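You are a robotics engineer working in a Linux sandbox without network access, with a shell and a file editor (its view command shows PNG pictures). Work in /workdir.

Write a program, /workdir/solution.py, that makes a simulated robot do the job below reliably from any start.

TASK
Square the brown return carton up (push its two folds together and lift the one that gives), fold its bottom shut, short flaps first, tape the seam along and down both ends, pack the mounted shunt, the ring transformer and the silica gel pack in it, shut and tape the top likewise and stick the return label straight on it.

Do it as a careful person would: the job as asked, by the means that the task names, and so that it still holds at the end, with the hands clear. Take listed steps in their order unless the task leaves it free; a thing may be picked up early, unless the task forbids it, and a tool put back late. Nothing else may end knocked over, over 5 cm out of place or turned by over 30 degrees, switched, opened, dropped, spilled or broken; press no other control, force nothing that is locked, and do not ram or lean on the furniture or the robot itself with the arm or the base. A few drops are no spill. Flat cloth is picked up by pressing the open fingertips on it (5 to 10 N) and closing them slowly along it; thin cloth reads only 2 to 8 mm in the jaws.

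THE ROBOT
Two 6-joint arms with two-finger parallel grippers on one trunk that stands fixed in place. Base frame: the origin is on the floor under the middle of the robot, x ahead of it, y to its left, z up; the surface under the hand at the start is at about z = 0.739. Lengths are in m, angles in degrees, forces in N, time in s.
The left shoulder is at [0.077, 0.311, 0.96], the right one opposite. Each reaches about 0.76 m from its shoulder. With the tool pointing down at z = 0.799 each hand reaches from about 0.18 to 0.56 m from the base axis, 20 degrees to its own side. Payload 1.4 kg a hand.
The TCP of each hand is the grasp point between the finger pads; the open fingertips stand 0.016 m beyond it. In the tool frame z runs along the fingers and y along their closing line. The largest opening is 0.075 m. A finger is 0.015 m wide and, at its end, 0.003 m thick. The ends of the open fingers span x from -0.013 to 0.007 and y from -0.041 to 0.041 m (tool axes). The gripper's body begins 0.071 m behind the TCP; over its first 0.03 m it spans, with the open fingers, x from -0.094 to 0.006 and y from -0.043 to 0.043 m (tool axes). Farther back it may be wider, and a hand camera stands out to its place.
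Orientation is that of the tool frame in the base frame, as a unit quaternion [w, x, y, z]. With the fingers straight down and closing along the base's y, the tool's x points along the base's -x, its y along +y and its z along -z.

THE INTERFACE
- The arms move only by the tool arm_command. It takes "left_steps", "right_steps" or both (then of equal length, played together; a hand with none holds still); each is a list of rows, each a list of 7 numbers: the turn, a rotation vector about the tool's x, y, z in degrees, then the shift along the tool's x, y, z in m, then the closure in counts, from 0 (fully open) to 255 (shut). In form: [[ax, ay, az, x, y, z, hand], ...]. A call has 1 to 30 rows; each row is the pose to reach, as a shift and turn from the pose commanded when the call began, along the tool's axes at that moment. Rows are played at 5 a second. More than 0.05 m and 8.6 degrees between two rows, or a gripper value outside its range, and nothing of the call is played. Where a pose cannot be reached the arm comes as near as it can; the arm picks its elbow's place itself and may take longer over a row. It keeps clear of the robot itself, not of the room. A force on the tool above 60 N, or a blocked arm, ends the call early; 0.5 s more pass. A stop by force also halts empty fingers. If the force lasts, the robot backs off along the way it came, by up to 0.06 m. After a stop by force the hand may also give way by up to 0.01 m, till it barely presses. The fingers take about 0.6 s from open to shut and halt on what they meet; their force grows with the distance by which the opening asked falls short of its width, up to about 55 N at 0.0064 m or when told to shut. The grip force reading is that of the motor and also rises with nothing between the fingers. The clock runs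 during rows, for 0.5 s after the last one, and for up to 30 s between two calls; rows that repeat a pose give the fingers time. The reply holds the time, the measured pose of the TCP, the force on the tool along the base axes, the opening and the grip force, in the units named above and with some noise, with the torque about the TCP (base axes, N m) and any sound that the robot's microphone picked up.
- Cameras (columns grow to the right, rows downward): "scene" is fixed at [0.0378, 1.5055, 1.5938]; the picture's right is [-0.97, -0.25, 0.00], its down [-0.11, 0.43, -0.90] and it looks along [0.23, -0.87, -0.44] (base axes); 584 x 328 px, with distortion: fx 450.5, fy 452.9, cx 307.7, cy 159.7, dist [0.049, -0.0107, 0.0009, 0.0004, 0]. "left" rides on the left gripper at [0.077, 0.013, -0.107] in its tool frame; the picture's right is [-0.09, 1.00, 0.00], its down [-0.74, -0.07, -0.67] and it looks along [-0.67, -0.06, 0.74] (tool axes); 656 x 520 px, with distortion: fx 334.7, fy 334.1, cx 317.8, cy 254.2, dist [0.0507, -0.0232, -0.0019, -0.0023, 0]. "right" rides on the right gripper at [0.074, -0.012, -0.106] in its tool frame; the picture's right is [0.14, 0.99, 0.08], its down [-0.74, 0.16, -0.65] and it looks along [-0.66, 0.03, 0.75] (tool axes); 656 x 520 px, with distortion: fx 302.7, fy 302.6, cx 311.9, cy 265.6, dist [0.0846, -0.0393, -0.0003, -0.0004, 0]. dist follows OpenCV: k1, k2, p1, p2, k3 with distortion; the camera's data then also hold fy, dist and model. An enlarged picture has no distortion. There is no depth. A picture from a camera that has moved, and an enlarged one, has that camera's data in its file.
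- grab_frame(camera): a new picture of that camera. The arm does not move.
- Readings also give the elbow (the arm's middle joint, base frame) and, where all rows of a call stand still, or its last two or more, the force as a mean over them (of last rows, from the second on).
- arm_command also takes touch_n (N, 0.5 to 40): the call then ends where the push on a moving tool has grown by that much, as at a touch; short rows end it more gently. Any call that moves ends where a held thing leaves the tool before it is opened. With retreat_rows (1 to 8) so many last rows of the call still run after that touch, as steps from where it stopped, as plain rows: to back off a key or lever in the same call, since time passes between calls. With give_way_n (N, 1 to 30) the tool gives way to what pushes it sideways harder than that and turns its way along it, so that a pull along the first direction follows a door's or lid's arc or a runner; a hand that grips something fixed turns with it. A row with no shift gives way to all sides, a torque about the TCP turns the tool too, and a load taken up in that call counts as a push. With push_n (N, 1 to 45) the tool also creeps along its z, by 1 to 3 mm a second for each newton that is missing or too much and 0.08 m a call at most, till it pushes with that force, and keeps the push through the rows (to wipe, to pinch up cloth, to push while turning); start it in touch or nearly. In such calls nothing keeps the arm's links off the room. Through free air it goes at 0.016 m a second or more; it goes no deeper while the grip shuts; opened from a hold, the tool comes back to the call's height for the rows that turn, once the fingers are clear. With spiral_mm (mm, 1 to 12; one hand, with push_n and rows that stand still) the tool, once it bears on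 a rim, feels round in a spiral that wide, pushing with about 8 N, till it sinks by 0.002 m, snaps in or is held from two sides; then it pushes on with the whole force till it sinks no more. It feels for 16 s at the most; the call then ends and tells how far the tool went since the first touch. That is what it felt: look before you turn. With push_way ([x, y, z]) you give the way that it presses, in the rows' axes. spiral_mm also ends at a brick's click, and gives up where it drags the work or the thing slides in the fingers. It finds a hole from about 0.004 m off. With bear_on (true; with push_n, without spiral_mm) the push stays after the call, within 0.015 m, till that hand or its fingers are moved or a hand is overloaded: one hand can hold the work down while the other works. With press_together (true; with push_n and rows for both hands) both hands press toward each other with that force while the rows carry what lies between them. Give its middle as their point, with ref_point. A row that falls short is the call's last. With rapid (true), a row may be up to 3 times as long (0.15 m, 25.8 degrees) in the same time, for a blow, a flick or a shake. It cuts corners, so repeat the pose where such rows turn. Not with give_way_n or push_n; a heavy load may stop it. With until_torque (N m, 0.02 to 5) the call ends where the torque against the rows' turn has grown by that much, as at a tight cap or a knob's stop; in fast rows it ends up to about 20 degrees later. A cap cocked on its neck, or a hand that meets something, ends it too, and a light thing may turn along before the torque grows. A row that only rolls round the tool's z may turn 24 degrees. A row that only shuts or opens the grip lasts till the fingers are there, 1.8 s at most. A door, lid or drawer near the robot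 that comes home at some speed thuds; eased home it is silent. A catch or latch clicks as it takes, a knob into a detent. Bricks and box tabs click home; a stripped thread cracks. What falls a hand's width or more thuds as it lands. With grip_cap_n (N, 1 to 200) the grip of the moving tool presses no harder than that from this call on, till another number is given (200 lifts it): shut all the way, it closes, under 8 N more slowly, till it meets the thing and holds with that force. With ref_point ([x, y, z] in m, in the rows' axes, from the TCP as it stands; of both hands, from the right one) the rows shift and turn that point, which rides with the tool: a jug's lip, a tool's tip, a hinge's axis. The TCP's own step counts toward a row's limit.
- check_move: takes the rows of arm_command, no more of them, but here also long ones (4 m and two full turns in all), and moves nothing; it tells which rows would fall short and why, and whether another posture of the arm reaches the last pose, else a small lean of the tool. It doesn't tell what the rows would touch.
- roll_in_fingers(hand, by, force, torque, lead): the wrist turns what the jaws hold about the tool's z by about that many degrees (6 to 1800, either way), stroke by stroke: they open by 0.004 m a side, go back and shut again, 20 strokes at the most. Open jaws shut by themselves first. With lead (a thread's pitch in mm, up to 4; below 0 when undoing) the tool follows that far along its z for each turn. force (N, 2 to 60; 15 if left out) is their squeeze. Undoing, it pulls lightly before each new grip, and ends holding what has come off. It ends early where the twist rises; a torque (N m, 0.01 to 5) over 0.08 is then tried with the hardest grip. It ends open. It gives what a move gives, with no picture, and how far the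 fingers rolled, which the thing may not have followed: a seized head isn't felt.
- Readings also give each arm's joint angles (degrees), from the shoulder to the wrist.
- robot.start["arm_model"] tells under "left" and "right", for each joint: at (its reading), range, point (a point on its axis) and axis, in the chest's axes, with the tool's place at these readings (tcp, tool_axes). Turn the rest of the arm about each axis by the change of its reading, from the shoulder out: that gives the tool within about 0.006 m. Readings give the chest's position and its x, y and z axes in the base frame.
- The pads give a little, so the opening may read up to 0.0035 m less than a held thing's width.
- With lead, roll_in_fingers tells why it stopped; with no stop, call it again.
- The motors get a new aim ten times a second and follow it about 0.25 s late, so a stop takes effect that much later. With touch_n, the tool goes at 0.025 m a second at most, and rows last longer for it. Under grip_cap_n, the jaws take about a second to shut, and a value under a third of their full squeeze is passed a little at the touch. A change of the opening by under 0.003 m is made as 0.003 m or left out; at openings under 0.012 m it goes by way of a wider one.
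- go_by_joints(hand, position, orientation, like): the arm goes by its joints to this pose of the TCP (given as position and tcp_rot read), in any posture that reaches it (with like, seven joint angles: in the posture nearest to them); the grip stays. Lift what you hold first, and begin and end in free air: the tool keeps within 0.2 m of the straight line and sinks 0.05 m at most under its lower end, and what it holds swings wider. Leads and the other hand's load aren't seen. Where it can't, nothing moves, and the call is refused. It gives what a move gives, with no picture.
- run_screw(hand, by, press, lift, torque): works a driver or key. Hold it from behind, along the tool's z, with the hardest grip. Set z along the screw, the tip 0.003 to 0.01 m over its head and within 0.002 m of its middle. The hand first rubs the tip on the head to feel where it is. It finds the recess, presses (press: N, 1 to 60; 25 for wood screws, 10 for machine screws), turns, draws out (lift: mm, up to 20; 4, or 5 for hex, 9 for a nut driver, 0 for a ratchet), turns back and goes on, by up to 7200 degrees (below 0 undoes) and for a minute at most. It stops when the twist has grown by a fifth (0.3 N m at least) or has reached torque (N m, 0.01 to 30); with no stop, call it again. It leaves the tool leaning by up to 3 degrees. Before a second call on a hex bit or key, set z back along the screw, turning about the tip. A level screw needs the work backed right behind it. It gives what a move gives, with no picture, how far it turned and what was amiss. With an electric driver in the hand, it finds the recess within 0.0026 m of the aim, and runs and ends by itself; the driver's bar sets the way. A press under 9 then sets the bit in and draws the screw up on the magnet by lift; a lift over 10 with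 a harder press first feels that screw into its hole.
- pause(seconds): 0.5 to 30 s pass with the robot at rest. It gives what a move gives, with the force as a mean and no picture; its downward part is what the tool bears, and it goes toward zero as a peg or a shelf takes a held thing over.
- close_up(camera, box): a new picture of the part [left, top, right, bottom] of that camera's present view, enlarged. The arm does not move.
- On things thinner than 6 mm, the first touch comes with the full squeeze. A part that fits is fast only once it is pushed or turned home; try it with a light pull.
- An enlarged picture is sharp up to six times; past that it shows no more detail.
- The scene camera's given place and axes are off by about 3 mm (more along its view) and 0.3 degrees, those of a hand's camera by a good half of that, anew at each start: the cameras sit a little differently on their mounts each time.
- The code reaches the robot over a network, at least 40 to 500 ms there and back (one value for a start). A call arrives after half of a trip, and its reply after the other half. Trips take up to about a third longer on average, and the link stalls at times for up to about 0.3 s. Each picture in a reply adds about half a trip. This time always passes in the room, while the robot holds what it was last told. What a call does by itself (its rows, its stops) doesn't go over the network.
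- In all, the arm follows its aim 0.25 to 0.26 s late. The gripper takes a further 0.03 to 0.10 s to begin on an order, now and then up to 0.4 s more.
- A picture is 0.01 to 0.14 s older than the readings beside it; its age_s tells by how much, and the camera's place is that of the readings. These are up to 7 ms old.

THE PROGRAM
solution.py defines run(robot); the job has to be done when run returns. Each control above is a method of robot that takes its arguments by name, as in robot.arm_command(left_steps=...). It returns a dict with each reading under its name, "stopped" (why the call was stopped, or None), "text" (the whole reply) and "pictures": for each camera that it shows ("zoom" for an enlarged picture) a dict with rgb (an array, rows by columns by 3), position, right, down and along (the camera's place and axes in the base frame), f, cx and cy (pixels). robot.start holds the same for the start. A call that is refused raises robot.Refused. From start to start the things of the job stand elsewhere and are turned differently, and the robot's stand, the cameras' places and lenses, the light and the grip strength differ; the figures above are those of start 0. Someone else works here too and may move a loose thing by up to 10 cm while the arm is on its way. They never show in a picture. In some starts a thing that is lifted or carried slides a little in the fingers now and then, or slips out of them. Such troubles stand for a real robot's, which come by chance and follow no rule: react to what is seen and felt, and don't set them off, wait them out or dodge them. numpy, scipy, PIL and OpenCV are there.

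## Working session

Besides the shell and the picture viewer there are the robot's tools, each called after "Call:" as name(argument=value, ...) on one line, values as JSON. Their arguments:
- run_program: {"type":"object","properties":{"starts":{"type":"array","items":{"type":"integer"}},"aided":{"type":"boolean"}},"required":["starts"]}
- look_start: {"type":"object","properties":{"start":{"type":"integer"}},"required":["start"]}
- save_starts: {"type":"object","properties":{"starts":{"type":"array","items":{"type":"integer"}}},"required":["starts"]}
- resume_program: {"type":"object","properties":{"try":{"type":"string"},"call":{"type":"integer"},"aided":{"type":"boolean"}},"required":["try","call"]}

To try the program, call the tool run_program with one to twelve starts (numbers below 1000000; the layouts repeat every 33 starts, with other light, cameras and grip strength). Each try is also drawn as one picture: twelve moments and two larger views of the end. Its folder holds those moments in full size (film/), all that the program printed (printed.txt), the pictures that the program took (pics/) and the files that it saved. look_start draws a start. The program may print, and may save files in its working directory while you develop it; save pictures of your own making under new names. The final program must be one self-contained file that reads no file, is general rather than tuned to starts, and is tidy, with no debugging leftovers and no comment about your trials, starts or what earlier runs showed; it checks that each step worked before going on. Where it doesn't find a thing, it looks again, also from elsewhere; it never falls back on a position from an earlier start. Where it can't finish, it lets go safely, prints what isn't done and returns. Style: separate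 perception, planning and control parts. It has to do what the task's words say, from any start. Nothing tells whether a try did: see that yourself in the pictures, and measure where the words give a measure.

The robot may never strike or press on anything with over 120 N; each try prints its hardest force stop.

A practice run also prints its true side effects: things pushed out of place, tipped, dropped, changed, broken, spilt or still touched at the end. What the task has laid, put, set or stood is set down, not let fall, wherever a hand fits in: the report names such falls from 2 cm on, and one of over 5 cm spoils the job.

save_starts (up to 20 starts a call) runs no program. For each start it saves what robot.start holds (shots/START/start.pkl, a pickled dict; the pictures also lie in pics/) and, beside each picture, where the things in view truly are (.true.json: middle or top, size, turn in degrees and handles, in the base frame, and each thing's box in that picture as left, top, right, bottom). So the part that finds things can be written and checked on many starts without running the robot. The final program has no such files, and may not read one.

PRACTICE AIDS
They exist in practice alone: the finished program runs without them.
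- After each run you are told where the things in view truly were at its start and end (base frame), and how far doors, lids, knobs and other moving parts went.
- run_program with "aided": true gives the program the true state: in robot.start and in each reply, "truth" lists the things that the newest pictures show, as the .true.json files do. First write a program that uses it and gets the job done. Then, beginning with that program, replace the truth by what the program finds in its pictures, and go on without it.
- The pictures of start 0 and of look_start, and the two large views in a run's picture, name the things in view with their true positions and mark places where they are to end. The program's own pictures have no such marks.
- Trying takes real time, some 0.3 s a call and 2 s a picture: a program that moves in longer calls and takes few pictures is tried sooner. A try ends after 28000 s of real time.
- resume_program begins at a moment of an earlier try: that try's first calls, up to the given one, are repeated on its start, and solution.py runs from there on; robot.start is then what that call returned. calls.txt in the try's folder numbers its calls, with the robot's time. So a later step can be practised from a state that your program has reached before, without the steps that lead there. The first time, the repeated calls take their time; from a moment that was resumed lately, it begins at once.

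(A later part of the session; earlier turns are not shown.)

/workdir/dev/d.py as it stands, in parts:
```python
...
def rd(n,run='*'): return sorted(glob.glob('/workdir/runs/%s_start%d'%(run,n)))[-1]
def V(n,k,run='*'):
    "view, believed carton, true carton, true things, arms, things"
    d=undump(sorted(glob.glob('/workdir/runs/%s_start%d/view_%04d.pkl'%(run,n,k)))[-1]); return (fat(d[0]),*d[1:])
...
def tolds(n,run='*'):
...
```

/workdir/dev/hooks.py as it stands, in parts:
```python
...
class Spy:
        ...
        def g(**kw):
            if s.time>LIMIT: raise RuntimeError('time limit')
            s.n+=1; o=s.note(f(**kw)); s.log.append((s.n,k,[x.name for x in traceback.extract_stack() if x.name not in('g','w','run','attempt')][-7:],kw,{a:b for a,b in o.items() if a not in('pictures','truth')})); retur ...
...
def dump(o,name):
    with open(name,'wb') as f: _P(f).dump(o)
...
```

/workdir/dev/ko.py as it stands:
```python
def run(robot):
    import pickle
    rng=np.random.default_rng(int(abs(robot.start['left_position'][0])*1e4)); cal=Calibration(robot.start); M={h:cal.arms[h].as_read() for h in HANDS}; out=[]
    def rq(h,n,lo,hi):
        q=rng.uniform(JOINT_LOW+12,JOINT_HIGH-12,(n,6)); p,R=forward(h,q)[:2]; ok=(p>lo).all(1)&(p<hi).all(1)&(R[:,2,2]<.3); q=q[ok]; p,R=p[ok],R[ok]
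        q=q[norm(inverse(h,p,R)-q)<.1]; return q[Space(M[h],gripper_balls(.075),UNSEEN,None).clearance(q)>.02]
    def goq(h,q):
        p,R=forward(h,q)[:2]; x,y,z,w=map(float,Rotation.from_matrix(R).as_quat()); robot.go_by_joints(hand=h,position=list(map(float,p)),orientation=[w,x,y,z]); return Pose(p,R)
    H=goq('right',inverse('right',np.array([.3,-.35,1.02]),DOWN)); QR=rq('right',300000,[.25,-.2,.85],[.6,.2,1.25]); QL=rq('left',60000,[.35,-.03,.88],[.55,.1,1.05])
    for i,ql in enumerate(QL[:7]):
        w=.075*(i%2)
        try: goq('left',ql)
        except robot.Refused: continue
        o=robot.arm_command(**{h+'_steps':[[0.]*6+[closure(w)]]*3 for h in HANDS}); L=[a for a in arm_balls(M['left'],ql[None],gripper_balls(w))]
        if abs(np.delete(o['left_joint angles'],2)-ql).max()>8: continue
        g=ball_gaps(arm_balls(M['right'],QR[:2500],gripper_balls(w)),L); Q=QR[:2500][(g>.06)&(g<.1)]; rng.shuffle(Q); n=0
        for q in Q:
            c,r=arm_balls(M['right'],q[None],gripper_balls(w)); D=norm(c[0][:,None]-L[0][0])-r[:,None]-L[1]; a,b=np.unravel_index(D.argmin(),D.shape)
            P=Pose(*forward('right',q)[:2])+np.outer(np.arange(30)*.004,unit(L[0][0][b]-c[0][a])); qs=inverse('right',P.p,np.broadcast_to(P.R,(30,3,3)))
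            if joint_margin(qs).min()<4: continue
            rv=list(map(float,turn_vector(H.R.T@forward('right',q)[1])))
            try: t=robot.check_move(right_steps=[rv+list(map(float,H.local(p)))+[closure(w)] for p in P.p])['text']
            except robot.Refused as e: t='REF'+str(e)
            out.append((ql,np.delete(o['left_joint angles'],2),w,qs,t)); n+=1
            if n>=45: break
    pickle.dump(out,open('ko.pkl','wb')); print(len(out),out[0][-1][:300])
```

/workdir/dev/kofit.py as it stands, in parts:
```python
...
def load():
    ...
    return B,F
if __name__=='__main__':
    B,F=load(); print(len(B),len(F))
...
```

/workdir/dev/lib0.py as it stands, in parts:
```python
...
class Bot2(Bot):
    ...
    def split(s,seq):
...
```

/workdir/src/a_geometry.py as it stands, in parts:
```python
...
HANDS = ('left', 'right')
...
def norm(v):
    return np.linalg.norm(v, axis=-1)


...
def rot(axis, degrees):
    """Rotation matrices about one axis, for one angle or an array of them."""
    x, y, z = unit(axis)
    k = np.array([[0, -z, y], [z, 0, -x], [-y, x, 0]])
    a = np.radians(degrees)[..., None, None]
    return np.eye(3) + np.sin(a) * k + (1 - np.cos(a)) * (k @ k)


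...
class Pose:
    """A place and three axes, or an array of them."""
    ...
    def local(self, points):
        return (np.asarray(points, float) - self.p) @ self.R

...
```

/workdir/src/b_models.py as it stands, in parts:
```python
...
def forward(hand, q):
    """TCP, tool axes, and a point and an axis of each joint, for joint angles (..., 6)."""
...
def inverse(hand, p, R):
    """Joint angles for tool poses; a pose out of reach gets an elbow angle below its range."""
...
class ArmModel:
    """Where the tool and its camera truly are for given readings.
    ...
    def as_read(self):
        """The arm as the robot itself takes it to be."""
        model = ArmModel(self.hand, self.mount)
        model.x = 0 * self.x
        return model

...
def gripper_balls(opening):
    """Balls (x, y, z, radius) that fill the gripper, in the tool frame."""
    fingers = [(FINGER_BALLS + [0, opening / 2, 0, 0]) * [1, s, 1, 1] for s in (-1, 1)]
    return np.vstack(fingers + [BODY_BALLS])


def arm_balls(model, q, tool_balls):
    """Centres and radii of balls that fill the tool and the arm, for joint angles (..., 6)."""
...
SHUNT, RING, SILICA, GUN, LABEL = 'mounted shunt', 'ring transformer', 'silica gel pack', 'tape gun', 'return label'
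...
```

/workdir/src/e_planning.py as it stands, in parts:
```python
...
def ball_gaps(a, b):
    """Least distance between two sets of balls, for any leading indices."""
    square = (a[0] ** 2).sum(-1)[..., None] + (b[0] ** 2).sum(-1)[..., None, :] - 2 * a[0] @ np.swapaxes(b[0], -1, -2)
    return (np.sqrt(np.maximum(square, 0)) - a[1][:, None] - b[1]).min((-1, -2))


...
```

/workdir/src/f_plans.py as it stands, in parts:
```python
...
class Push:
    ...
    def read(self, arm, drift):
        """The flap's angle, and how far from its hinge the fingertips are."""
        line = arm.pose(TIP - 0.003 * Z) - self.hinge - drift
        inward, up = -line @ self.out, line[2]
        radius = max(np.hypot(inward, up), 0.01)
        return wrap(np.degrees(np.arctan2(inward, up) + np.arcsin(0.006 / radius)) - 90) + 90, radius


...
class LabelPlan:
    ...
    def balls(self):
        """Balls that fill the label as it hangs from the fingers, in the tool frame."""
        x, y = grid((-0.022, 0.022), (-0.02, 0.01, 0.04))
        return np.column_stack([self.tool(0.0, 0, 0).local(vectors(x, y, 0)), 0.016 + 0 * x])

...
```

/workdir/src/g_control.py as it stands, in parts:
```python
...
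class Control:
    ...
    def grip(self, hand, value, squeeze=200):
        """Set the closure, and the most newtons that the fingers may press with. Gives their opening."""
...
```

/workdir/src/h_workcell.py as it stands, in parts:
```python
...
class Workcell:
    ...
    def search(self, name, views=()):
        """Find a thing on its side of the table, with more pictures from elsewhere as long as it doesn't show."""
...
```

```bash
cd /workdir && cat > dev/t.py <<'E'
exec(open('/workdir/dev/d.py').read())
T=tolds(35,'065')
M={h:ArmModel(h,Pose()).as_read() for h in HANDS}
names=['f%d'%i for i in range(14)]*2+['b']*12+['cyl']*3+['st']*3+['cam']
an=['j6','ctr','wr','mid','elb','up','fa1','fa2','fa3','fa4']
vs=sorted(int(f[-8:-4]) for f in glob.glob(rd(35,'065')+'/view_*.pkl'))
for k in (552,618,689,761):
    t,o,rows=T[k]; print(k,re.search(r'[^\n]*out of reach[^\n]*',o['text']).group(0)[:260])
    things=V(35,max(v for v in vs if v<k),'065')[5]; g=things[GUN]; b=g.balls(); lb=np.column_stack([g.grip.local(b[:,:3]),b[:,3]])
    R=rows['right']; L=rows.get('left',t['left'][None])
    qr=inverse('right',R.p,R.R); ql=inverse('left',L.p,L.R)
    for i in range(len(qr)):
        a=arm_balls(M['left'],ql[min(i,len(ql)-1)][None],gripper_balls(0)); out=[]
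        for tb,nn in ((gripper_balls(.022),names+an),(np.vstack([gripper_balls(.022),lb]),names+['g%d'%j for j in range(len(lb))]+an)):
            c=arm_balls(M['right'],qr[i][None],tb)
            G=norm(a[0][0][:,None]-c[0][0])-a[1][:,None]-c[1]; u,v=np.unravel_index(G.argmin(),G.shape); out+=[(names+an)[u],nn[v],int(G.min()*1e3)]
        print('  ',i+1,out,qr[i].round(),ql[min(i,len(ql)-1)].round())
E
python3 dev/t.py
```

```text
552 right hand out of reach, approached as far as the arm can: row 19 (row 19: the arm would meet the other arm; short by 0.007 m and 2.0 degrees)
   1 ['fa3', 'f0', 63, 'fa1', 'g4', 5] [ 47. -23. 122. -12.  79. -23.] [ 32.  55.  57.  45.  62. -33.]
   2 ['fa3', 'f0', 63, 'fa1', 'g4', 3] [ 48. -23. 123. -13.  81. -24.] [ 32.  55.  57.  45.  62. -33.]
   3 ['fa3', 'f0', 61, 'fa1', 'g4', 3] [ 49. -23. 124. -14.  83. -25.] [ 32.  55.  57.  45.  62. -33.]
   4 ['fa3', 'f0', 59, 'fa1', 'g4', 3] [ 51. -24. 125. -14.  84. -27.] [ 32.  55.  57.  45.  62. -33.]
   5 ['fa3', 'f0', 58, 'fa1', 'g4', 3] [ 52. -24. 125. -15.  86. -28.] [ 32.  55.  57.  45.  62. -33.]
   6 ['fa3', 'f0', 57, 'fa1', 'g4', 3] [ 54. -24. 126. -16.  88. -29.] [ 32.  55.  57.  45.  62. -33.]
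   7 ['fa3', 'f0', 55, 'fa1', 'g4', 4] [ 55. -24. 127. -16.  89. -30.] [ 32.  55.  57.  45.  62. -33.]
   8 ['fa3', 'f0', 54, 'fa1', 'g4', 5] [ 56. -24. 127. -17.  91. -31.] [ 32.  55.  57.  45.  62. -33.]
   9 ['fa3', 'f0', 52, 'fa1', 'g4', 4] [ 58. -24. 128. -17.  93. -33.] [ 32.  55.  57.  45.  62. -33.]
   10 ['fa3', 'f0', 53, 'fa1', 'g4', 6] [ 59. -25. 128. -18.  94. -34.] [ 32.  55.  57.  45.  62. -33.]
   11 ['fa3', 'f0', 52, 'fa1', 'g4', 7] [ 61. -24. 129. -19.  96. -35.] [ 32.  55.  57.  45.  62. -33.]
   12 ['fa3', 'f0', 51, 'fa1', 'g4', 8] [ 62. -24. 130. -19.  97. -36.] [ 32.  55.  57.  45.  62. -33.]
   13 ['fa3', 'f0', 44, 'fa1', 'g4', 6] [ 64. -23. 130. -20.  99. -38.] [ 32.  55.  57.  45.  62. -33.]
   14 ['fa3', 'f0', 45, 'fa1', 'g4', 7] [ 65. -22. 131. -21. 101. -39.] [ 32.  55.  57.  45.  62. -33.]
   15 ['fa4', 'f1', 44, 'fa1', 'g4', 9] [ 66. -22. 131. -22. 102. -40.] [ 32.  55.  57.  45.  62. -33.]
   16 ['fa4', 'f1', 44, 'fa1', 'g4', 11] [ 68. -22. 132. -22. 104. -41.] [ 32.  55.  57.  45.  62. -33.]
   17 ['fa4', 'f1', 44, 'fa1', 'g4', 13] [ 69. -22. 132. -23. 105. -43.] [ 32.  55.  57.  45.  62. -33.]
   18 ['fa4', 'f1', 44, 'fa1', 'g4', 15] [ 70. -21. 133. -24. 107. -44.] [ 32.  55.  57.  45.  62. -33.]
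   19 ['fa4', 'f1', 44, 'fa2', 'g4', 16] [ 72. -21. 133. -25. 108. -45.] [ 32.  55.  57.  45.  62. -33.]
   20 ['fa4', 'f1', 45, 'fa2', 'g4', 17] [ 73. -21. 133. -26. 110. -46.] [ 32.  55.  57.  45.  62. -33.]
   21 ['fa4', 'f1', 45, 'fa2', 'g4', 17] [ 73. -21. 133. -26. 110. -46.] [ 32.  55.  57.  45.  62. -33.]
618 right hand out of reach, approached as far as the arm can: row 17 (row 17: the arm would meet the other arm; short by 0.008 m and 2.0 degrees)
   1 ['fa3', 'f0', 60, 'fa1', 'g9', 7] [ 47. -23. 122. -11.  81. -23.] [ 32.  55.  56.  45.  61. -34.]
   2 ['fa3', 'f0', 61, 'fa1', 'g4', 2] [ 49. -23. 123. -13.  83. -24.] [ 32.  55.  56.  45.  61. -34.]
   3 ['fa3', 'f0', 59, 'fa1', 'g4', 2] [ 50. -23. 124. -14.  85. -25.] [ 32.  55.  56.  45.  61. -34.]
   4 ['fa3', 'f0', 57, 'fa1', 'g4', 2] [ 52. -24. 125. -15.  86. -26.] [ 32.  55.  56.  45.  61. -34.]
   5 ['fa3', 'f0', 56, 'fa1', 'g4', 2] [ 53. -24. 125. -15.  88. -27.] [ 32.  55.  56.  45.  61. -34.]
   6 ['fa3', 'f0', 54, 'fa1', 'g4', 3] [ 54. -24. 126. -16.  90. -29.] [ 32.  55.  56.  45.  61. -34.]
   7 ['fa3', 'f0', 53, 'fa1', 'g4', 3] [ 56. -24. 126. -16.  91. -30.] [ 32.  55.  56.  45.  61. -34.]
   8 ['fa3', 'f0', 50, 'fa1', 'g4', 3] [ 57. -24. 127. -17.  93. -31.] [ 32.  55.  56.  45.  61. -34.]
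   9 ['fa3', 'f0', 48, 'fa1', 'g4', 3] [ 59. -24. 128. -17.  94. -32.] [ 32.  55.  56.  45.  61. -34.]
   10 ['fa3', 'f0', 47, 'fa1', 'g4', 4] [ 60. -24. 128. -18.  96. -34.] [ 32.  55.  56.  45.  61. -34.]
   11 ['fa3', 'f0', 46, 'fa1', 'g4', 5] [ 62. -23. 129. -19.  98. -35.] [ 32.  55.  56.  45.  61. -34.]
   12 ['fa3', 'f0', 47, 'fa1', 'g4', 6] [ 63. -23. 129. -19.  99. -36.] [ 32.  55.  56.  45.  61. -34.]
   13 ['fa3', 'f0', 41, 'fa1', 'g4', 5] [ 64. -22. 130. -20. 101. -37.] [ 32.  55.  56.  45.  61. -34.]
   14 ['fa3', 'f0', 42, 'fa1', 'g4', 7] [ 66. -22. 130. -21. 103. -38.] [ 32.  55.  56.  45.  61. -34.]
   15 ['fa4', 'f1', 41, 'fa1', 'g4', 9] [ 67. -22. 131. -22. 104. -40.] [ 32.  55.  56.  45.  61. -34.]
   16 ['fa4', 'f1', 41, 'fa1', 'g4', 11] [ 69. -21. 131. -22. 106. -41.] [ 32.  55.  56.  45.  61. -34.]
   17 ['fa4', 'f1', 41, 'fa1', 'g4', 13] [ 70. -21. 132. -23. 107. -42.] [ 32.  55.  56.  45.  61. -34.]
   18 ['fa4', 'f1', 41, 'fa1', 'g4', 15] [ 71. -21. 132. -24. 109. -44.] [ 32.  55.  56.  45.  61. -34.]
   19 ['fa4', 'f1', 41, 'fa2', 'g4', 16] [ 73. -20. 132. -25. 110. -45.] [ 32.  55.  56.  45.  61. -34.]
   20 ['fa4', 'f1', 42, 'fa2', 'g5', 16] [ 74. -20. 133. -26. 112. -46.] [ 32.  55.  56.  45.  61. -34.]
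   21 ['fa4', 'f1', 42, 'fa2', 'g5', 16] [ 74. -20. 133. -26. 112. -46.] [ 32.  55.  56.  45.  61. -34.]
689 right hand out of reach, approached as far as the arm can: row 18 (row 18: the arm would meet the other arm; short by 0.007 m and 2.0 degrees)
   1 ['fa2', 'f0', 53, 'fa1', 'g9', 11] [ 47. -23. 125. -12.  81. -23.] [ 32.  55.  57.  45.  61. -33.]
   2 ['fa3', 'f0', 62, 'fa1', 'g4', 6] [ 49. -24. 126. -14.  83. -24.] [ 32.  55.  57.  45.  61. -33.]
   3 ['fa3', 'f0', 60, 'fa1', 'g4', 5] [ 50. -25. 126. -15.  84. -25.] [ 32.  55.  57.  45.  61. -33.]
   4 ['fa3', 'f0', 58, 'fa1', 'g4', 5] [ 52. -25. 127. -15.  86. -26.] [ 32.  55.  57.  45.  61. -33.]
   5 ['fa3', 'f0', 57, 'fa1', 'g4', 6] [ 53. -25. 127. -16.  88. -27.] [ 32.  55.  57.  45.  61. -33.]
   6 ['fa3', 'f0', 54, 'fa1', 'g4', 5] [ 55. -25. 128. -16.  89. -29.] [ 32.  55.  57.  45.  61. -33.]
   7 ['fa3', 'f0', 55, 'fa1', 'g4', 6] [ 56. -25. 128. -17.  91. -30.] [ 32.  55.  57.  45.  61. -33.]
   8 ['fa3', 'f0', 52, 'fa1', 'g4', 6] [ 57. -25. 129. -17.  93. -31.] [ 32.  55.  57.  45.  61. -33.]
   9 ['fa3', 'f0', 51, 'fa1', 'g4', 6] [ 59. -25. 129. -18.  94. -32.] [ 32.  55.  57.  45.  61. -33.]
   10 ['fa3', 'f0', 50, 'fa1', 'g4', 7] [ 60. -25. 130. -19.  96. -34.] [ 32.  55.  57.  45.  61. -33.]
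   11 ['fa3', 'f0', 43, 'fa1', 'g4', 6] [ 62. -23. 130. -19.  98. -35.] [ 32.  55.  57.  45.  61. -33.]
   12 ['fa3', 'f0', 43, 'fa1', 'g4', 7] [ 63. -23. 130. -20.  99. -36.] [ 32.  55.  57.  45.  61. -33.]
   13 ['fa3', 'f0', 44, 'fa1', 'g4', 8] [ 65. -23. 131. -20. 101. -37.] [ 32.  55.  57.  45.  61. -33.]
   14 ['fa4', 'f1', 44, 'fa1', 'g4', 9] [ 66. -23. 131. -21. 102. -39.] [ 32.  55.  57.  45.  61. -33.]
   15 ['fa4', 'f1', 44, 'fa1', 'g4', 11] [ 67. -22. 132. -22. 104. -40.] [ 32.  55.  57.  45.  61. -33.]
   16 ['fa4', 'f1', 43, 'fa1', 'g4', 12] [ 69. -22. 132. -22. 105. -41.] [ 32.  55.  57.  45.  61. -33.]
   17 ['fa4', 'f1', 43, 'fa1', 'g4', 14] [ 70. -22. 132. -23. 107. -42.] [ 32.  55.  57.  45.  61. -33.]
   18 ['fa4', 'f1', 43, 'fa1', 'g4', 16] [ 71. -21. 133. -24. 108. -44.] [ 32.  55.  57.  45.  61. -33.]
   19 ['fa4', 'f1', 43, 'fa2', 'g4', 16] [ 73. -21. 133. -25. 110. -45.] [ 32.  55.  57.  45.  61. -33.]
   20 ['fa4', 'f1', 44, 'fa2', 'g4', 16] [ 74. -20. 133. -25. 111. -46.] [ 32.  55.  57.  45.  61. -33.]
   21 ['fa4', 'f1', 44, 'fa2', 'g4', 16] [ 74. -20. 133. -25. 111. -46.] [ 32.  55.  57.  45.  61. -33.]
761 right hand out of reach, approached as far as the arm can: row 18 (row 18: the arm would meet the other arm; short by 0.003 m and 1.0 degrees)
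   1 ['fa3', 'f0', 64, 'fa1', 'g4', 3] [ 48. -24. 123. -13.  81. -23.] [ 32.  55.  57.  45.  61. -33.]
   2 ['fa3', 'f0', 62, 'fa1', 'g4', 3] [ 49. -24. 124. -13.  83. -24.] [ 32.  55.  57.  45.  61. -33.]
   3 ['fa3', 'f0', 61, 'fa1', 'g4', 3] [ 50. -24. 124. -14.  84. -25.] [ 32.  55.  57.  45.  61. -33.]
   4 ['fa3', 'f0', 59, 'fa1', 'g4', 3] [ 52. -25. 125. -14.  86. -26.] [ 32.  55.  57.  45.  61. -33.]
   5 ['fa3', 'f0', 58, 'fa1', 'g4', 4] [ 53. -25. 126. -15.  88. -27.] [ 32.  55.  57.  45.  61. -33.]
   6 ['fa3', 'f0', 56, 'fa1', 'g4', 4] [ 55. -25. 126. -15.  89. -29.] [ 32.  55.  57.  45.  61. -33.]
   7 ['fa3', 'f0', 55, 'fa1', 'g4', 5] [ 56. -25. 127. -16.  91. -30.] [ 32.  55.  57.  45.  61. -33.]
   8 ['fa3', 'f0', 52, 'fa1', 'g4', 4] [ 57. -25. 128. -17.  93. -31.] [ 32.  55.  57.  45.  61. -33.]
   9 ['fa3', 'f0', 50, 'fa1', 'g4', 5] [ 59. -25. 128. -17.  94. -32.] [ 32.  55.  57.  45.  61. -33.]
   10 ['fa3', 'f0', 49, 'fa1', 'g4', 5] [ 60. -24. 129. -18.  96. -34.] [ 32.  55.  57.  45.  61. -33.]
   11 ['fa3', 'f0', 49, 'fa1', 'g4', 6] [ 62. -24. 129. -18.  97. -35.] [ 32.  55.  57.  45.  61. -33.]
   12 ['fa3', 'f0', 49, 'fa1', 'g4', 8] [ 63. -24. 130. -19.  99. -36.] [ 32.  55.  57.  45.  61. -33.]
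   13 ['fa3', 'f0', 44, 'fa1', 'g4', 7] [ 65. -23. 130. -20. 101. -37.] [ 32.  55.  57.  45.  61. -33.]
   14 ['fa4', 'f1', 45, 'fa1', 'g4', 8] [ 66. -23. 131. -21. 102. -39.] [ 32.  55.  57.  45.  61. -33.]
   15 ['fa4', 'f1', 44, 'fa1', 'g4', 10] [ 67. -23. 131. -21. 104. -40.] [ 32.  55.  57.  45.  61. -33.]
   16 ['fa4', 'f1', 43, 'fa1', 'g4', 12] [ 69. -22. 132. -22. 105. -41.] [ 32.  55.  57.  45.  61. -33.]
   17 ['fa4', 'f1', 43, 'fa1', 'g4', 14] [ 70. -22. 132. -23. 107. -42.] [ 32.  55.  57.  45.  61. -33.]
   18 ['fa4', 'f1', 44, 'fa1', 'g4', 16] [ 71. -22. 133. -24. 108. -44.] [ 32.  55.  57.  45.  61. -33.]
   19 ['fa4', 'f1', 44, 'fa2', 'g4', 17] [ 73. -21. 133. -24. 110. -45.] [ 32.  55.  57.  45.  61. -33.]
   20 ['fa4', 'f1', 45, 'fa2', 'g5', 17] [ 74. -21. 134. -25. 111. -46.] [ 32.  55.  57.  45.  61. -33.]
   21 ['fa4', 'f1', 45, 'fa2', 'g5', 17] [ 74. -21. 134. -25. 111. -46.] [ 32.  55.  57.  45.  61. -33.]
```

```bash
cd /workdir && cat > dev/t.py <<'E'
exec(open('/workdir/dev/d.py').read())
exec(open('/workdir/dev/kofit.py').read().split("if __name__")[0].split('\n',2)[2])
T=tolds(35,'065')
M={h:ArmModel(h,Pose()).as_read() for h in HANDS}
names=['f%d'%i for i in range(14)]*2+['b']*12+['cyl']*3+['st']*3+['cam']+['j6','ctr','wr','mid','elb','up','fa1','fa2','fa3','fa4']
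B,F=load()
ex=[]
for k,n in ((552,19),(618,17),(689,18),(761,18)):
    t,o,rows=T[k]; R=rows['right']; L=t['left']; qr=inverse('right',R.p,R.R); ql=inverse('left',L.p,L.R)
    ex.append((ql,None,0.011,qr[n-2]))
    print(np.delete(o['left_joint angles'],2),ql.round(1),np.delete(o['right_joint angles'],2),qr[n-2].round(1))
for ql,qm,w,q in B+ex:
    a=arm_balls(M['left'],ql[None],gripper_balls(w)); b=arm_balls(M['right'],q[None],gripper_balls(w))
    G=norm(a[0][0][:,None]-b[0][0])-a[1][:,None]-b[1]
    i=names.index('elb'); j=G[i].argmin()
    if G[i,j]<.07 or qm is None:
        p,R,pts,ax=forward('left',ql); R3=rot(Z,-ql[0])@rot(Y,ql[1]+ql[2]-90); R2=rot(Z,-ql[0])@rot(Y,ql[1])
        u=names.index('up'); ju=G[u].argmin()
        print('min',int(G.min()*1e3),'elb',int(G[i,j]*1e3),names[j],'in fore',((b[0][0][j]-pts[2])@R3*1e3).round(),'in up',((b[0][0][j]-pts[2])@R2*1e3).round(),'| up',names[ju],int(G[u,ju]*1e3),((b[0][0][ju]-pts[2])@R2*1e3).round())
E
python3 dev/t.py
```

```text
[ 32.   49.7  52.8  34.1  57.3 -32.9] [ 32.   54.8  56.6  44.8  61.7 -32.9] [ 69.6 -21.2 133.1 -17.3 105.4 -40.3] [ 70.5 -21.5 132.7 -23.8 107.  -43.8]
[ 32.2  50.   52.   35.2  57.  -33.6] [ 32.1  54.8  56.2  45.3  61.1 -33.5] [ 66.9 -21.6 131.1 -16.  106.  -36.8] [ 68.6 -21.3 131.2 -22.4 105.8 -41. ]
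[ 32.1  49.6  52.6  35.3  57.2 -33.1] [ 32.2  54.7  56.9  44.8  61.4 -33. ] [ 69.2 -21.5 132.6 -16.9 105.4 -38.8] [ 70.  -21.6 132.3 -23.2 106.9 -42.3]
[ 32.3  49.7  52.6  34.4  57.3 -32.9] [ 32.3  54.6  57.   44.7  61.4 -32.9] [ 70.2 -21.4 132.9 -16.5 106.4 -39.6] [ 70.  -21.9 132.3 -22.8 106.8 -42.3]
min -5 elb 68 f13 in fore [ 78. -24. 103.] in up [128. -24.  17.] | up f13 139 [128. -24.  17.]
min 8 elb 59 f10 in fore [ 19. -41. 115.] in up [ 95. -41.  68.] | up cam 117 [  82. -126.  -19.]
min -9 elb 63 f13 in fore [ 72. -85.  61.] in up [ 90. -85.  25.] | up f13 133 [100. -89.   5.]
min -9 elb 67 b in fore [ 59. -26. 114.] in up [102. -26.  79.] | up b 163 [121. -25.  53.]
min -8 elb 68 f6 in fore [ 57. -38. 104.] in up [ 95. -38.  70.] | up f1 169 [114.  -8.  53.]
min 7 elb 59 j6 in fore [ 27. -32. 143.] in up [106. -32. 100.] | up j6 172 [106. -32. 100.]
min -27 elb 40 j6 in fore [-29.  24. 124.] in up [ 49.  24. 118.] | up cam 142 [166. -12.   2.]
min -2 elb 54 cam in fore [ 37. -12. 124.] in up [102. -12.  79.] | up cam 164 [102. -12.  79.]
min 0 elb 9 f13 in fore [ 22. -16. -67.] in up [ 49. -16. -51.] | up f13 0 [  49.  -28. -147.]
min 4 elb 4 f13 in fore [ 53. -18. -37.] in up [ 62. -18. -20.] | up b 34 [ 53. -32. -63.]
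min -7 elb 60 b in fore [ 88. -46.  76.] in up [114. -46. -21.] | up b 106 [114. -46. -21.]
min 7 elb 48 j6 in fore [  43. -116.   62.] in up [  76. -116.    5.] | up ctr 95 [  79. -130.  -41.]
min -12 elb 45 cam in fore [ 77. -52.  79.] in up [110. -52. -11.] | up cam 100 [110. -52. -11.]
min 31 elb 31 f13 in fore [  8. -90.  27.] in up [ 12. -90.  25.] | up b 112 [  16. -104.    3.]
min -9 elb 46 f13 in fore [ 55. -89.  33.] in up [ 59. -89.  24.] | up b 117 [  59. -101.   -0.]
min 5 elb 54 f13 in fore [  38. -100.   48.] in up [  46. -100.   41.] | up f13 139 [  51. -111.   23.]
min -10 elb 48 f13 in fore [ 48. -95.  34.] in up [ 53. -95.  25.] | up b 125 [  51. -113.    5.]
min -23 elb 44 cam in fore [ 87. -43.  71.] in up [ 97. -43.  56.] | up cam 145 [ 97. -43.  56.]
min 44 elb 63 f1 in fore [ 46. -89.  60.] in up [  5. -89.  75.] | up f3 176 [  -5. -100.   71.]
min 42 elb 67 f1 in fore [ 52. -85.  66.] in up [  7. -85.  84.] | up f3 183 [ -3. -96.  81.]
min 44 elb 64 f1 in fore [ 48. -88.  61.] in up [  7. -88.  78.] | up f3 178 [ -3. -99.  74.]
min 44 elb 65 f1 in fore [ 49. -89.  62.] in up [  7. -89.  79.] | up f3 179 [ -3. -99.  75.]
```

```bash
cd /workdir && cat > dev/t.py <<'E'
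exec(open('/workdir/dev/d.py').read())
exec(open('/workdir/dev/kofit.py').read().split("if __name__")[0].split('\n',2)[2])
T=tolds(35,'065')
B,F=load()
for k,n in ((552,19),(618,17),(689,18),(761,18)):
    t,o,rows=T[k]; R=rows['right']; L=t['left']; qr=inverse('right',R.p,R.R); ql=inverse('left',L.p,L.R)
    B.append((ql,None,0.0,qr[n-2]))
# all rows that were really played in runs are free samples
free=[]
for d in sorted(glob.glob('/workdir/runs/06[45]_start*')):
    n=int(d.split('start')[1]); TT=tolds(n,d.split('/')[-1][:3]); bad=0
    for k,(t,o,rows) in TT.items():
        if o.get('stopped') or 'out of reach' in o.get('text',''): bad=k+12
        if k>bad and rows and len(t)==2: free.append([inverse(h,t[h].p,t[h].R) for h in HANDS]+[np.r_[o['left_grip_width'],o['right_grip_width'],0,0,0,0]])
free=np.array(free); M={h:ArmModel(h,Pose()).as_read() for h in HANDS}
g=ball_gaps(arm_balls(M['left'],free[:,0],gripper_balls(0)),arm_balls(M['right'],free[:,1],gripper_balls(0)))
print(len(free),np.sort(g)[:40]*1e3//1)
free=free[g<.06]
fr=[[ql,qs[k],np.r_[w,w,0,0,0,0]] for ql,qm,w,qs in F for k in range(14,30,3)]
pickle.dump((np.array([[b[0],b[3],np.r_[b[2],b[2],0,0,0,0]] for b in B]),np.array(fr),free),open('/tmp/ko.pkl','wb'))
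fr=np.array(fr); g=ball_gaps(arm_balls(M['left'],fr[:,0],gripper_balls(0)),arm_balls(M['right'],fr[:,1],gripper_balls(0))); print(np.percentile(g,[0,5,20,50,90])*1e3)
E
python3 dev/t.py; python3 -c "import torch" ; python3 -c "import jax"; nproc
```

```text
5108 [-18. -18. -16. -13. -12. -10.  -9.  -9.  -9.  -8.  -7.  -7.  -7.  -6.  -5.  -3.  -3.  -1.   0.   0.   0.   0.   0.   0.   1.   1.   1.   1.   1.   2.   3.   3.   3.   3.   3.   4.   4.
   4.   4.   5.]
[-51.908 -25.666 -11.312  11.053  48.961]
2Traceback (most recent call last):
  File "<string>", line 1, in <module>
    import torch
ModuleNotFoundError: No module named 'torch'
Traceback (most recent call last):
  File "<string>", line 1, in <module>
    import jax
ModuleNotFoundError: No module named 'jax'
```

```bash
cd /workdir && cat > dev/t.py <<'E'
exec(open('/workdir/dev/d.py').read())
B,F,P=pickle.load(open('/tmp/ko.pkl','rb'))
M={h:ArmModel(h,Pose()).as_read() for h in HANDS}
names=['f%d'%i for i in range(14)]*2+['b']*12+['cyl']*3+['st']*3+['cam']+['j6','ctr','wr','mid','elb','up','fa1','fa2','fa3','fa4']
import collections
for S,tag in((F,'free'),(B,'bound')):
    D=collections.defaultdict(list)
    for ql,q,w in S:
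        a=arm_balls(M['left'],ql[None],gripper_balls(w[0])); b=arm_balls(M['right'],q[None],gripper_balls(w[1]))
        G=norm(a[0][0][:,None]-b[0][0])-a[1][:,None]-b[1]; i,j=np.unravel_index(G.argmin(),G.shape)
        f=lambda n: n if tag=='bound' else 'f' if n[0]=='f' and n[1]!='a' else n
        D[tuple(sorted((f(names[i]),f(names[j]))))].append(int(G.min()*1e3))
    print(tag)
    for k in sorted(D):
        if tag=='free' and min(D[k])<-5: print(k,len(D[k]),min(D[k]),end='; ')
        if tag=='bound' and any(n[0]=='f' and n[1]!='a' for n in k): print(k,len(D[k]),min(D[k]),max(D[k]),end='; ')
E
python3 dev/t.py
```

```text
free
('b', 'b') 54 -27; ('b', 'cam') 91 -39; ('b', 'cyl') 1 -23; ('b', 'f') 212 -26; ('cam', 'cam') 72 -51; ('cam', 'f') 503 -39; ('cyl', 'f') 2 -17; ('f', 'f') 473 -25; bound
('b', 'f0') 2 -13 -12; ('b', 'f1') 1 -14 -14; ('b', 'f13') 2 -24 -14; ('b', 'f3') 2 -15 -10; ('b', 'f4') 1 -11 -11; ('b', 'f6') 1 -15 -15; ('b', 'f9') 2 -13 -13; ('cam', 'f10') 2 -35 -17; ('cam', 'f13') 1 -28 -28; ('ctr', 'f0') 1 -2 -2; ('ctr', 'f1') 3 -7 -4; ('ctr', 'f13') 2 -6 -5; ('ctr', 'f3') 1 -9 -9; ('ctr', 'f8') 2 -8 -6; ('elb', 'f13') 2 4 31; ('f0', 'fa1') 1 -3 -3; ('f0', 'j6') 44 -12 16; ('f0', 'mid') 4 -4 4; ('f0', 'wr') 7 2 8; ('f1', 'f13') 2 -14 5; ('f1', 'fa1') 1 -5 -5; ('f1', 'fa2') 5 -10 5; ('f1', 'fa3') 1 -8 -8; ('f1', 'fa4') 4 43 45; ('f1', 'j6') 21 -12 15; ('f1', 'mid') 1 2 2; ('f1', 'wr') 2 5 10; ('f10', 'f13') 1 -16 -16; ('f10', 'j6') 3 -13 12; ('f12', 'fa1') 1 -3 -3; ('f12', 'j6') 3 -9 9; ('f13', 'f13') 1 -22 -22; ('f13', 'fa1') 1 0 0; ('f13', 'fa3') 2 -5 -5; ('f13', 'j6') 24 -12 18; ('f13', 'mid') 2 3 6; ('f13', 'up') 2 -8 0; ('f13', 'wr') 6 6 12; ('f2', 'j6') 8 -14 14; ('f3', 'fa2') 1 -9 -9; ('f3', 'j6') 9 -14 11; ('f4', 'j6') 1 15 15; ('f4', 'mid')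 1 9 9; ('f4', 'wr') 1 9 9; ('f7', 'fa4') 1 8 8; ('f7', 'j6') 4 -6 9; ('f7', 'mid') 1 2 2; ('f7', 'wr') 1 10 10; ('f8', 'j6') 1 4 4; ('f9', 'j6') 1 11 11; 
```

```bash
cd /workdir; sed -n '/^class Calibration/,$p' src/c_*.py; sed -n '/^def find_flat_carton/,$p' src/d_*.py; cat dev/ed.py
```

```text
class Calibration:
    """The errors of both arms and of the scene camera, found from pictures of the flat carton."""

    SCENE_SPREAD = np.array([.003, .003, .006, .3, .3, .3])
    JITTER = np.diag(np.array([.001] * 3 + [.17] * 3) ** 2)

    def __init__(self, start):
        self.arms = {h: ArmModel(h, read_pose(start, h).inverse() * camera_pose(start['pictures'][h])) for h in HANDS}
        self.scene_given, self.scene_error = camera_pose(start['pictures']['scene']), np.zeros(6)
        self.sightings = []

    def camera(self, name, joints=None):
        if name == 'scene':
            return self.scene_given * Pose(self.scene_error[:3], turn_matrix(self.scene_error[3:]))
        return self.arms[name].tool(joints) * self.arms[name].camera_mount()

    def sight(self, view, carton, spread, reaches):
        """Measure where the camera is against the flat carton. Tells whether that worked."""
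        flat = carton_panels(2).at(carton)
        fits = [Fit([view], lambda x: [flat.at(nudge(x, view.pose.p))], spread, reaches, seed) for seed in range(2)]
        fit = max(fits, key=lambda f: f.share * f.count)
        if fit.share < 0.7 or fit.count < 40:
            return False
        seen = nudge(fit.x, view.pose.p) * carton
        weight = np.linalg.cholesky(np.linalg.inv(2 * fit.cov + self.JITTER)).T @ np.kron(np.eye(2), seen.R)
        self.sightings.append((view.camera, view.joints, seen.inverse() * view.pose, weight))
        return True

    def solve(self, carton):
        """Fit all errors and the carton's place. Gives that place and the misfit of each sighting."""
        spread = np.concatenate([ArmModel.SPREAD, ArmModel.SPREAD, self.SCENE_SPREAD, [.1, .1, .02, 20]])
        mean = np.concatenate([ArmModel.MEAN, ArmModel.MEAN, np.zeros(10)])

        def unpack(z):
            x = mean + z * spread
            self.arms['left'].x, self.arms['right'].x, self.scene_error = x[:18], x[18:36], x[36:42]
            return Pose(carton.p + x[42:45], rot(Z, x[45]) @ carton.R)

        def misfits(z):
            to_carton, rows = unpack(z).inverse(), []
            for name, joints, seen, weight in self.sightings:
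                expected = to_carton * self.camera(name, joints)
                rows.append(weight @ np.concatenate([expected.p - seen.p, turn_vector(expected.R @ seen.R.T)]))
            return np.array(rows)

        z = least_squares(lambda z: np.concatenate([misfits(z).ravel(), z]), np.zeros(len(spread)), max_nfev=4).x
        misfit = norm(misfits(z))
        return unpack(z), misfit


def read_pose(reply, hand):
    w, x, y, z = reply[hand + '_tcp_rot']
    return Pose(reply[hand + '_position'], Rotation.from_quat([x, y, z, w]).as_matrix())


def camera_pose(picture):
    axes = np.column_stack([picture['right'], picture['down'], picture['along']])
    return Pose(picture['position'], Rotation.from_matrix(axes).as_matrix())


def find_flat_carton(view, table, near):
    """The flat carton's pose. The slots between its flaps are off centre and tell which way round it lies."""
    sighting = find_thing(FLAT, [view], table, near, 0.35)
    if sighting is None or sighting.visible < 0.7 or sighting.match < 0.8:
        return None
    slots = vectors(np.arange(0.03, 0.05, 0.001)[:, None], np.outer([-1, 1], np.arange(0.065, 0.125, 0.003)).ravel(), 0.009)
    light, found = np.ascontiguousarray(view.colour[..., 0]), []
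    for turn in (0.0, 180.0):
        pose = sighting.pose.turned(rot(Z, turn), Carton(sighting.pose).middle)
        fit = Fit([view], lambda x: [Carton(nudge(x, view.pose.p) * pose).panels], [.015] * 3 + [3] * 3)
        points = (nudge(fit.x, view.pose.p) * pose)(slots)
        darkness = view.sample(closing(light, 15) - light, view.project(points)) * view.sees(points)
        found.append((darkness.mean(1).max(), pose))
    (faint, _), (clear, pose) = sorted(found, key=lambda f: f[0])
    return pose if clear > 1.5 * faint + 0.03 else None


def search_carton(views, carton, within, turns):
    """The carton slid to where its outline covers the most card and tape."""
    steps = np.linspace(-within, within, 15)
    x, y, turn = grid(steps, steps, turns)
    motions = carton.slide(carton.middle + vectors(x, y, 0), turn)
    points = motions[:, None](carton.panels.corners().reshape(-1, 3))
    scores = np.zeros(len(x))
    for view in views:
        warm = ramp((view.colour[..., 1:] - view.grey).sum(2) / view.tint.sum(), .4, .7)
        gain = cv2.resize((warm - 0.5) * view.free, None, fx=0.25, fy=0.25, interpolation=cv2.INTER_AREA)
        for k, pixels in enumerate(view.project(points).astype(np.int32)):
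            inside = cv2.fillConvexPoly(np.zeros(gain.shape, np.uint8), cv2.convexHull(pixels), 1, shift=2)
            scores[k] += gain[inside > 0].sum()
    return carton.moved(motions[scores.argmax()])


def fit_carton(views, carton, shift=0.015, shear=5.0, bend=5.0):
    """The carton's state fitted to the edges in some pictures, and that fit."""
    upper = np.repeat([carton.upper_end == BOTTOM, carton.upper_end != BOTTOM], 4)

    def state(x):
        flaps = carton.flaps.copy()
        flaps[upper] += x[4:8]
        return Carton(carton.slide(carton.middle + [x[0], x[1], 0], x[2]) * carton.pose, carton.opening + x[3], flaps)

    def model(x):
        panels = state(x).panels
        return [panels.at(Pose(camera_error)) for camera_error in x[8:].reshape(-1, 3)]

    spread = [shift, shift, 400 * shift, shear] + [bend] * 4 + [0.0015] * 3 * len(views)
    fit = max((Fit(views, model, spread, seed=seed) for seed in range(2)), key=lambda f: f.share)
    return state(fit.x), fit


def rim_evidence(views, panels):
    """How many more of the panels' rim points lie on an edge than would by chance."""
    total = 0.0
    for view in views:
        index, _, *rims = visible_rims(view, panels)
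        if len(index):
            total += (rim_scores(view, *rims, 2).max(1) - 0.4).sum()
    return total


def search_flaps(views, carton):
    """The carton with each upper flap at the angle that agrees best with the pictures."""
    for side in (0, 2, 1, 3):
        states = [carton] + [carton.folded([side], angle) for angle in range(-18, 124, 3)]
        scores = np.array([rim_evidence(views, state.panels) for state in states])
        carton = states[np.argmax(scores + 4 * (np.arange(len(states)) == 0))]
    return carton


def taped_share(views, carton, points):
    """The share of these points on the carton that show tape, or None if too few of them are in view."""
    taped, seen = np.zeros(len(points), bool), np.zeros(len(points), bool)
    for view in views:
        length, _, _, face = carton.panels.cast(view.pose.p, points - view.pose.p)
        clear = view.sees(points) & (length > 0.97) & ((face * unit(view.pose.p - points)).sum(1) > 0.3)
        hue = view.sample(view.colour, view.project(points))[:, 1:] - view.grey
        taped, seen = taped | clear & (hue.sum(1) > 1.3 * view.tint.sum()), seen | clear
    return taped.sum() / seen.sum() if seen.mean() > 0.6 else None


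import glob
def sub(f,a,b,n=1):
    f=f if '/' in f else glob.glob('/workdir/src/%s_*.py'%f)[0]
    s=open(f).read(); assert a in s,(f,a); open(f,'w').write(s.replace(a,b) if n==0 else s.replace(a,b,n))
def redef(f,name,new):
    "replace a def/class (top level or method) by name"
    import re
    f=glob.glob('/workdir/src/%s_*.py'%f)[0]; L=open(f).read().split('\n')
    i=[k for k,l in enumerate(L) if re.match(r'\s*(def|class) %s\b'%name,l)]; assert len(i)==1,(name,i); i=i[0]
    ind=len(L[i])-len(L[i].lstrip()); j=i+1
    while j<len(L) and (not L[j].strip() or len(L[j])-len(L[j].lstrip())>ind): j+=1
    if new.strip():
        while not L[j-1].strip(): j-=1
    open(f,'w').write('\n'.join(L[:i]+(new.strip('\n').split('\n') if new.strip() else [])+L[j:]))
```

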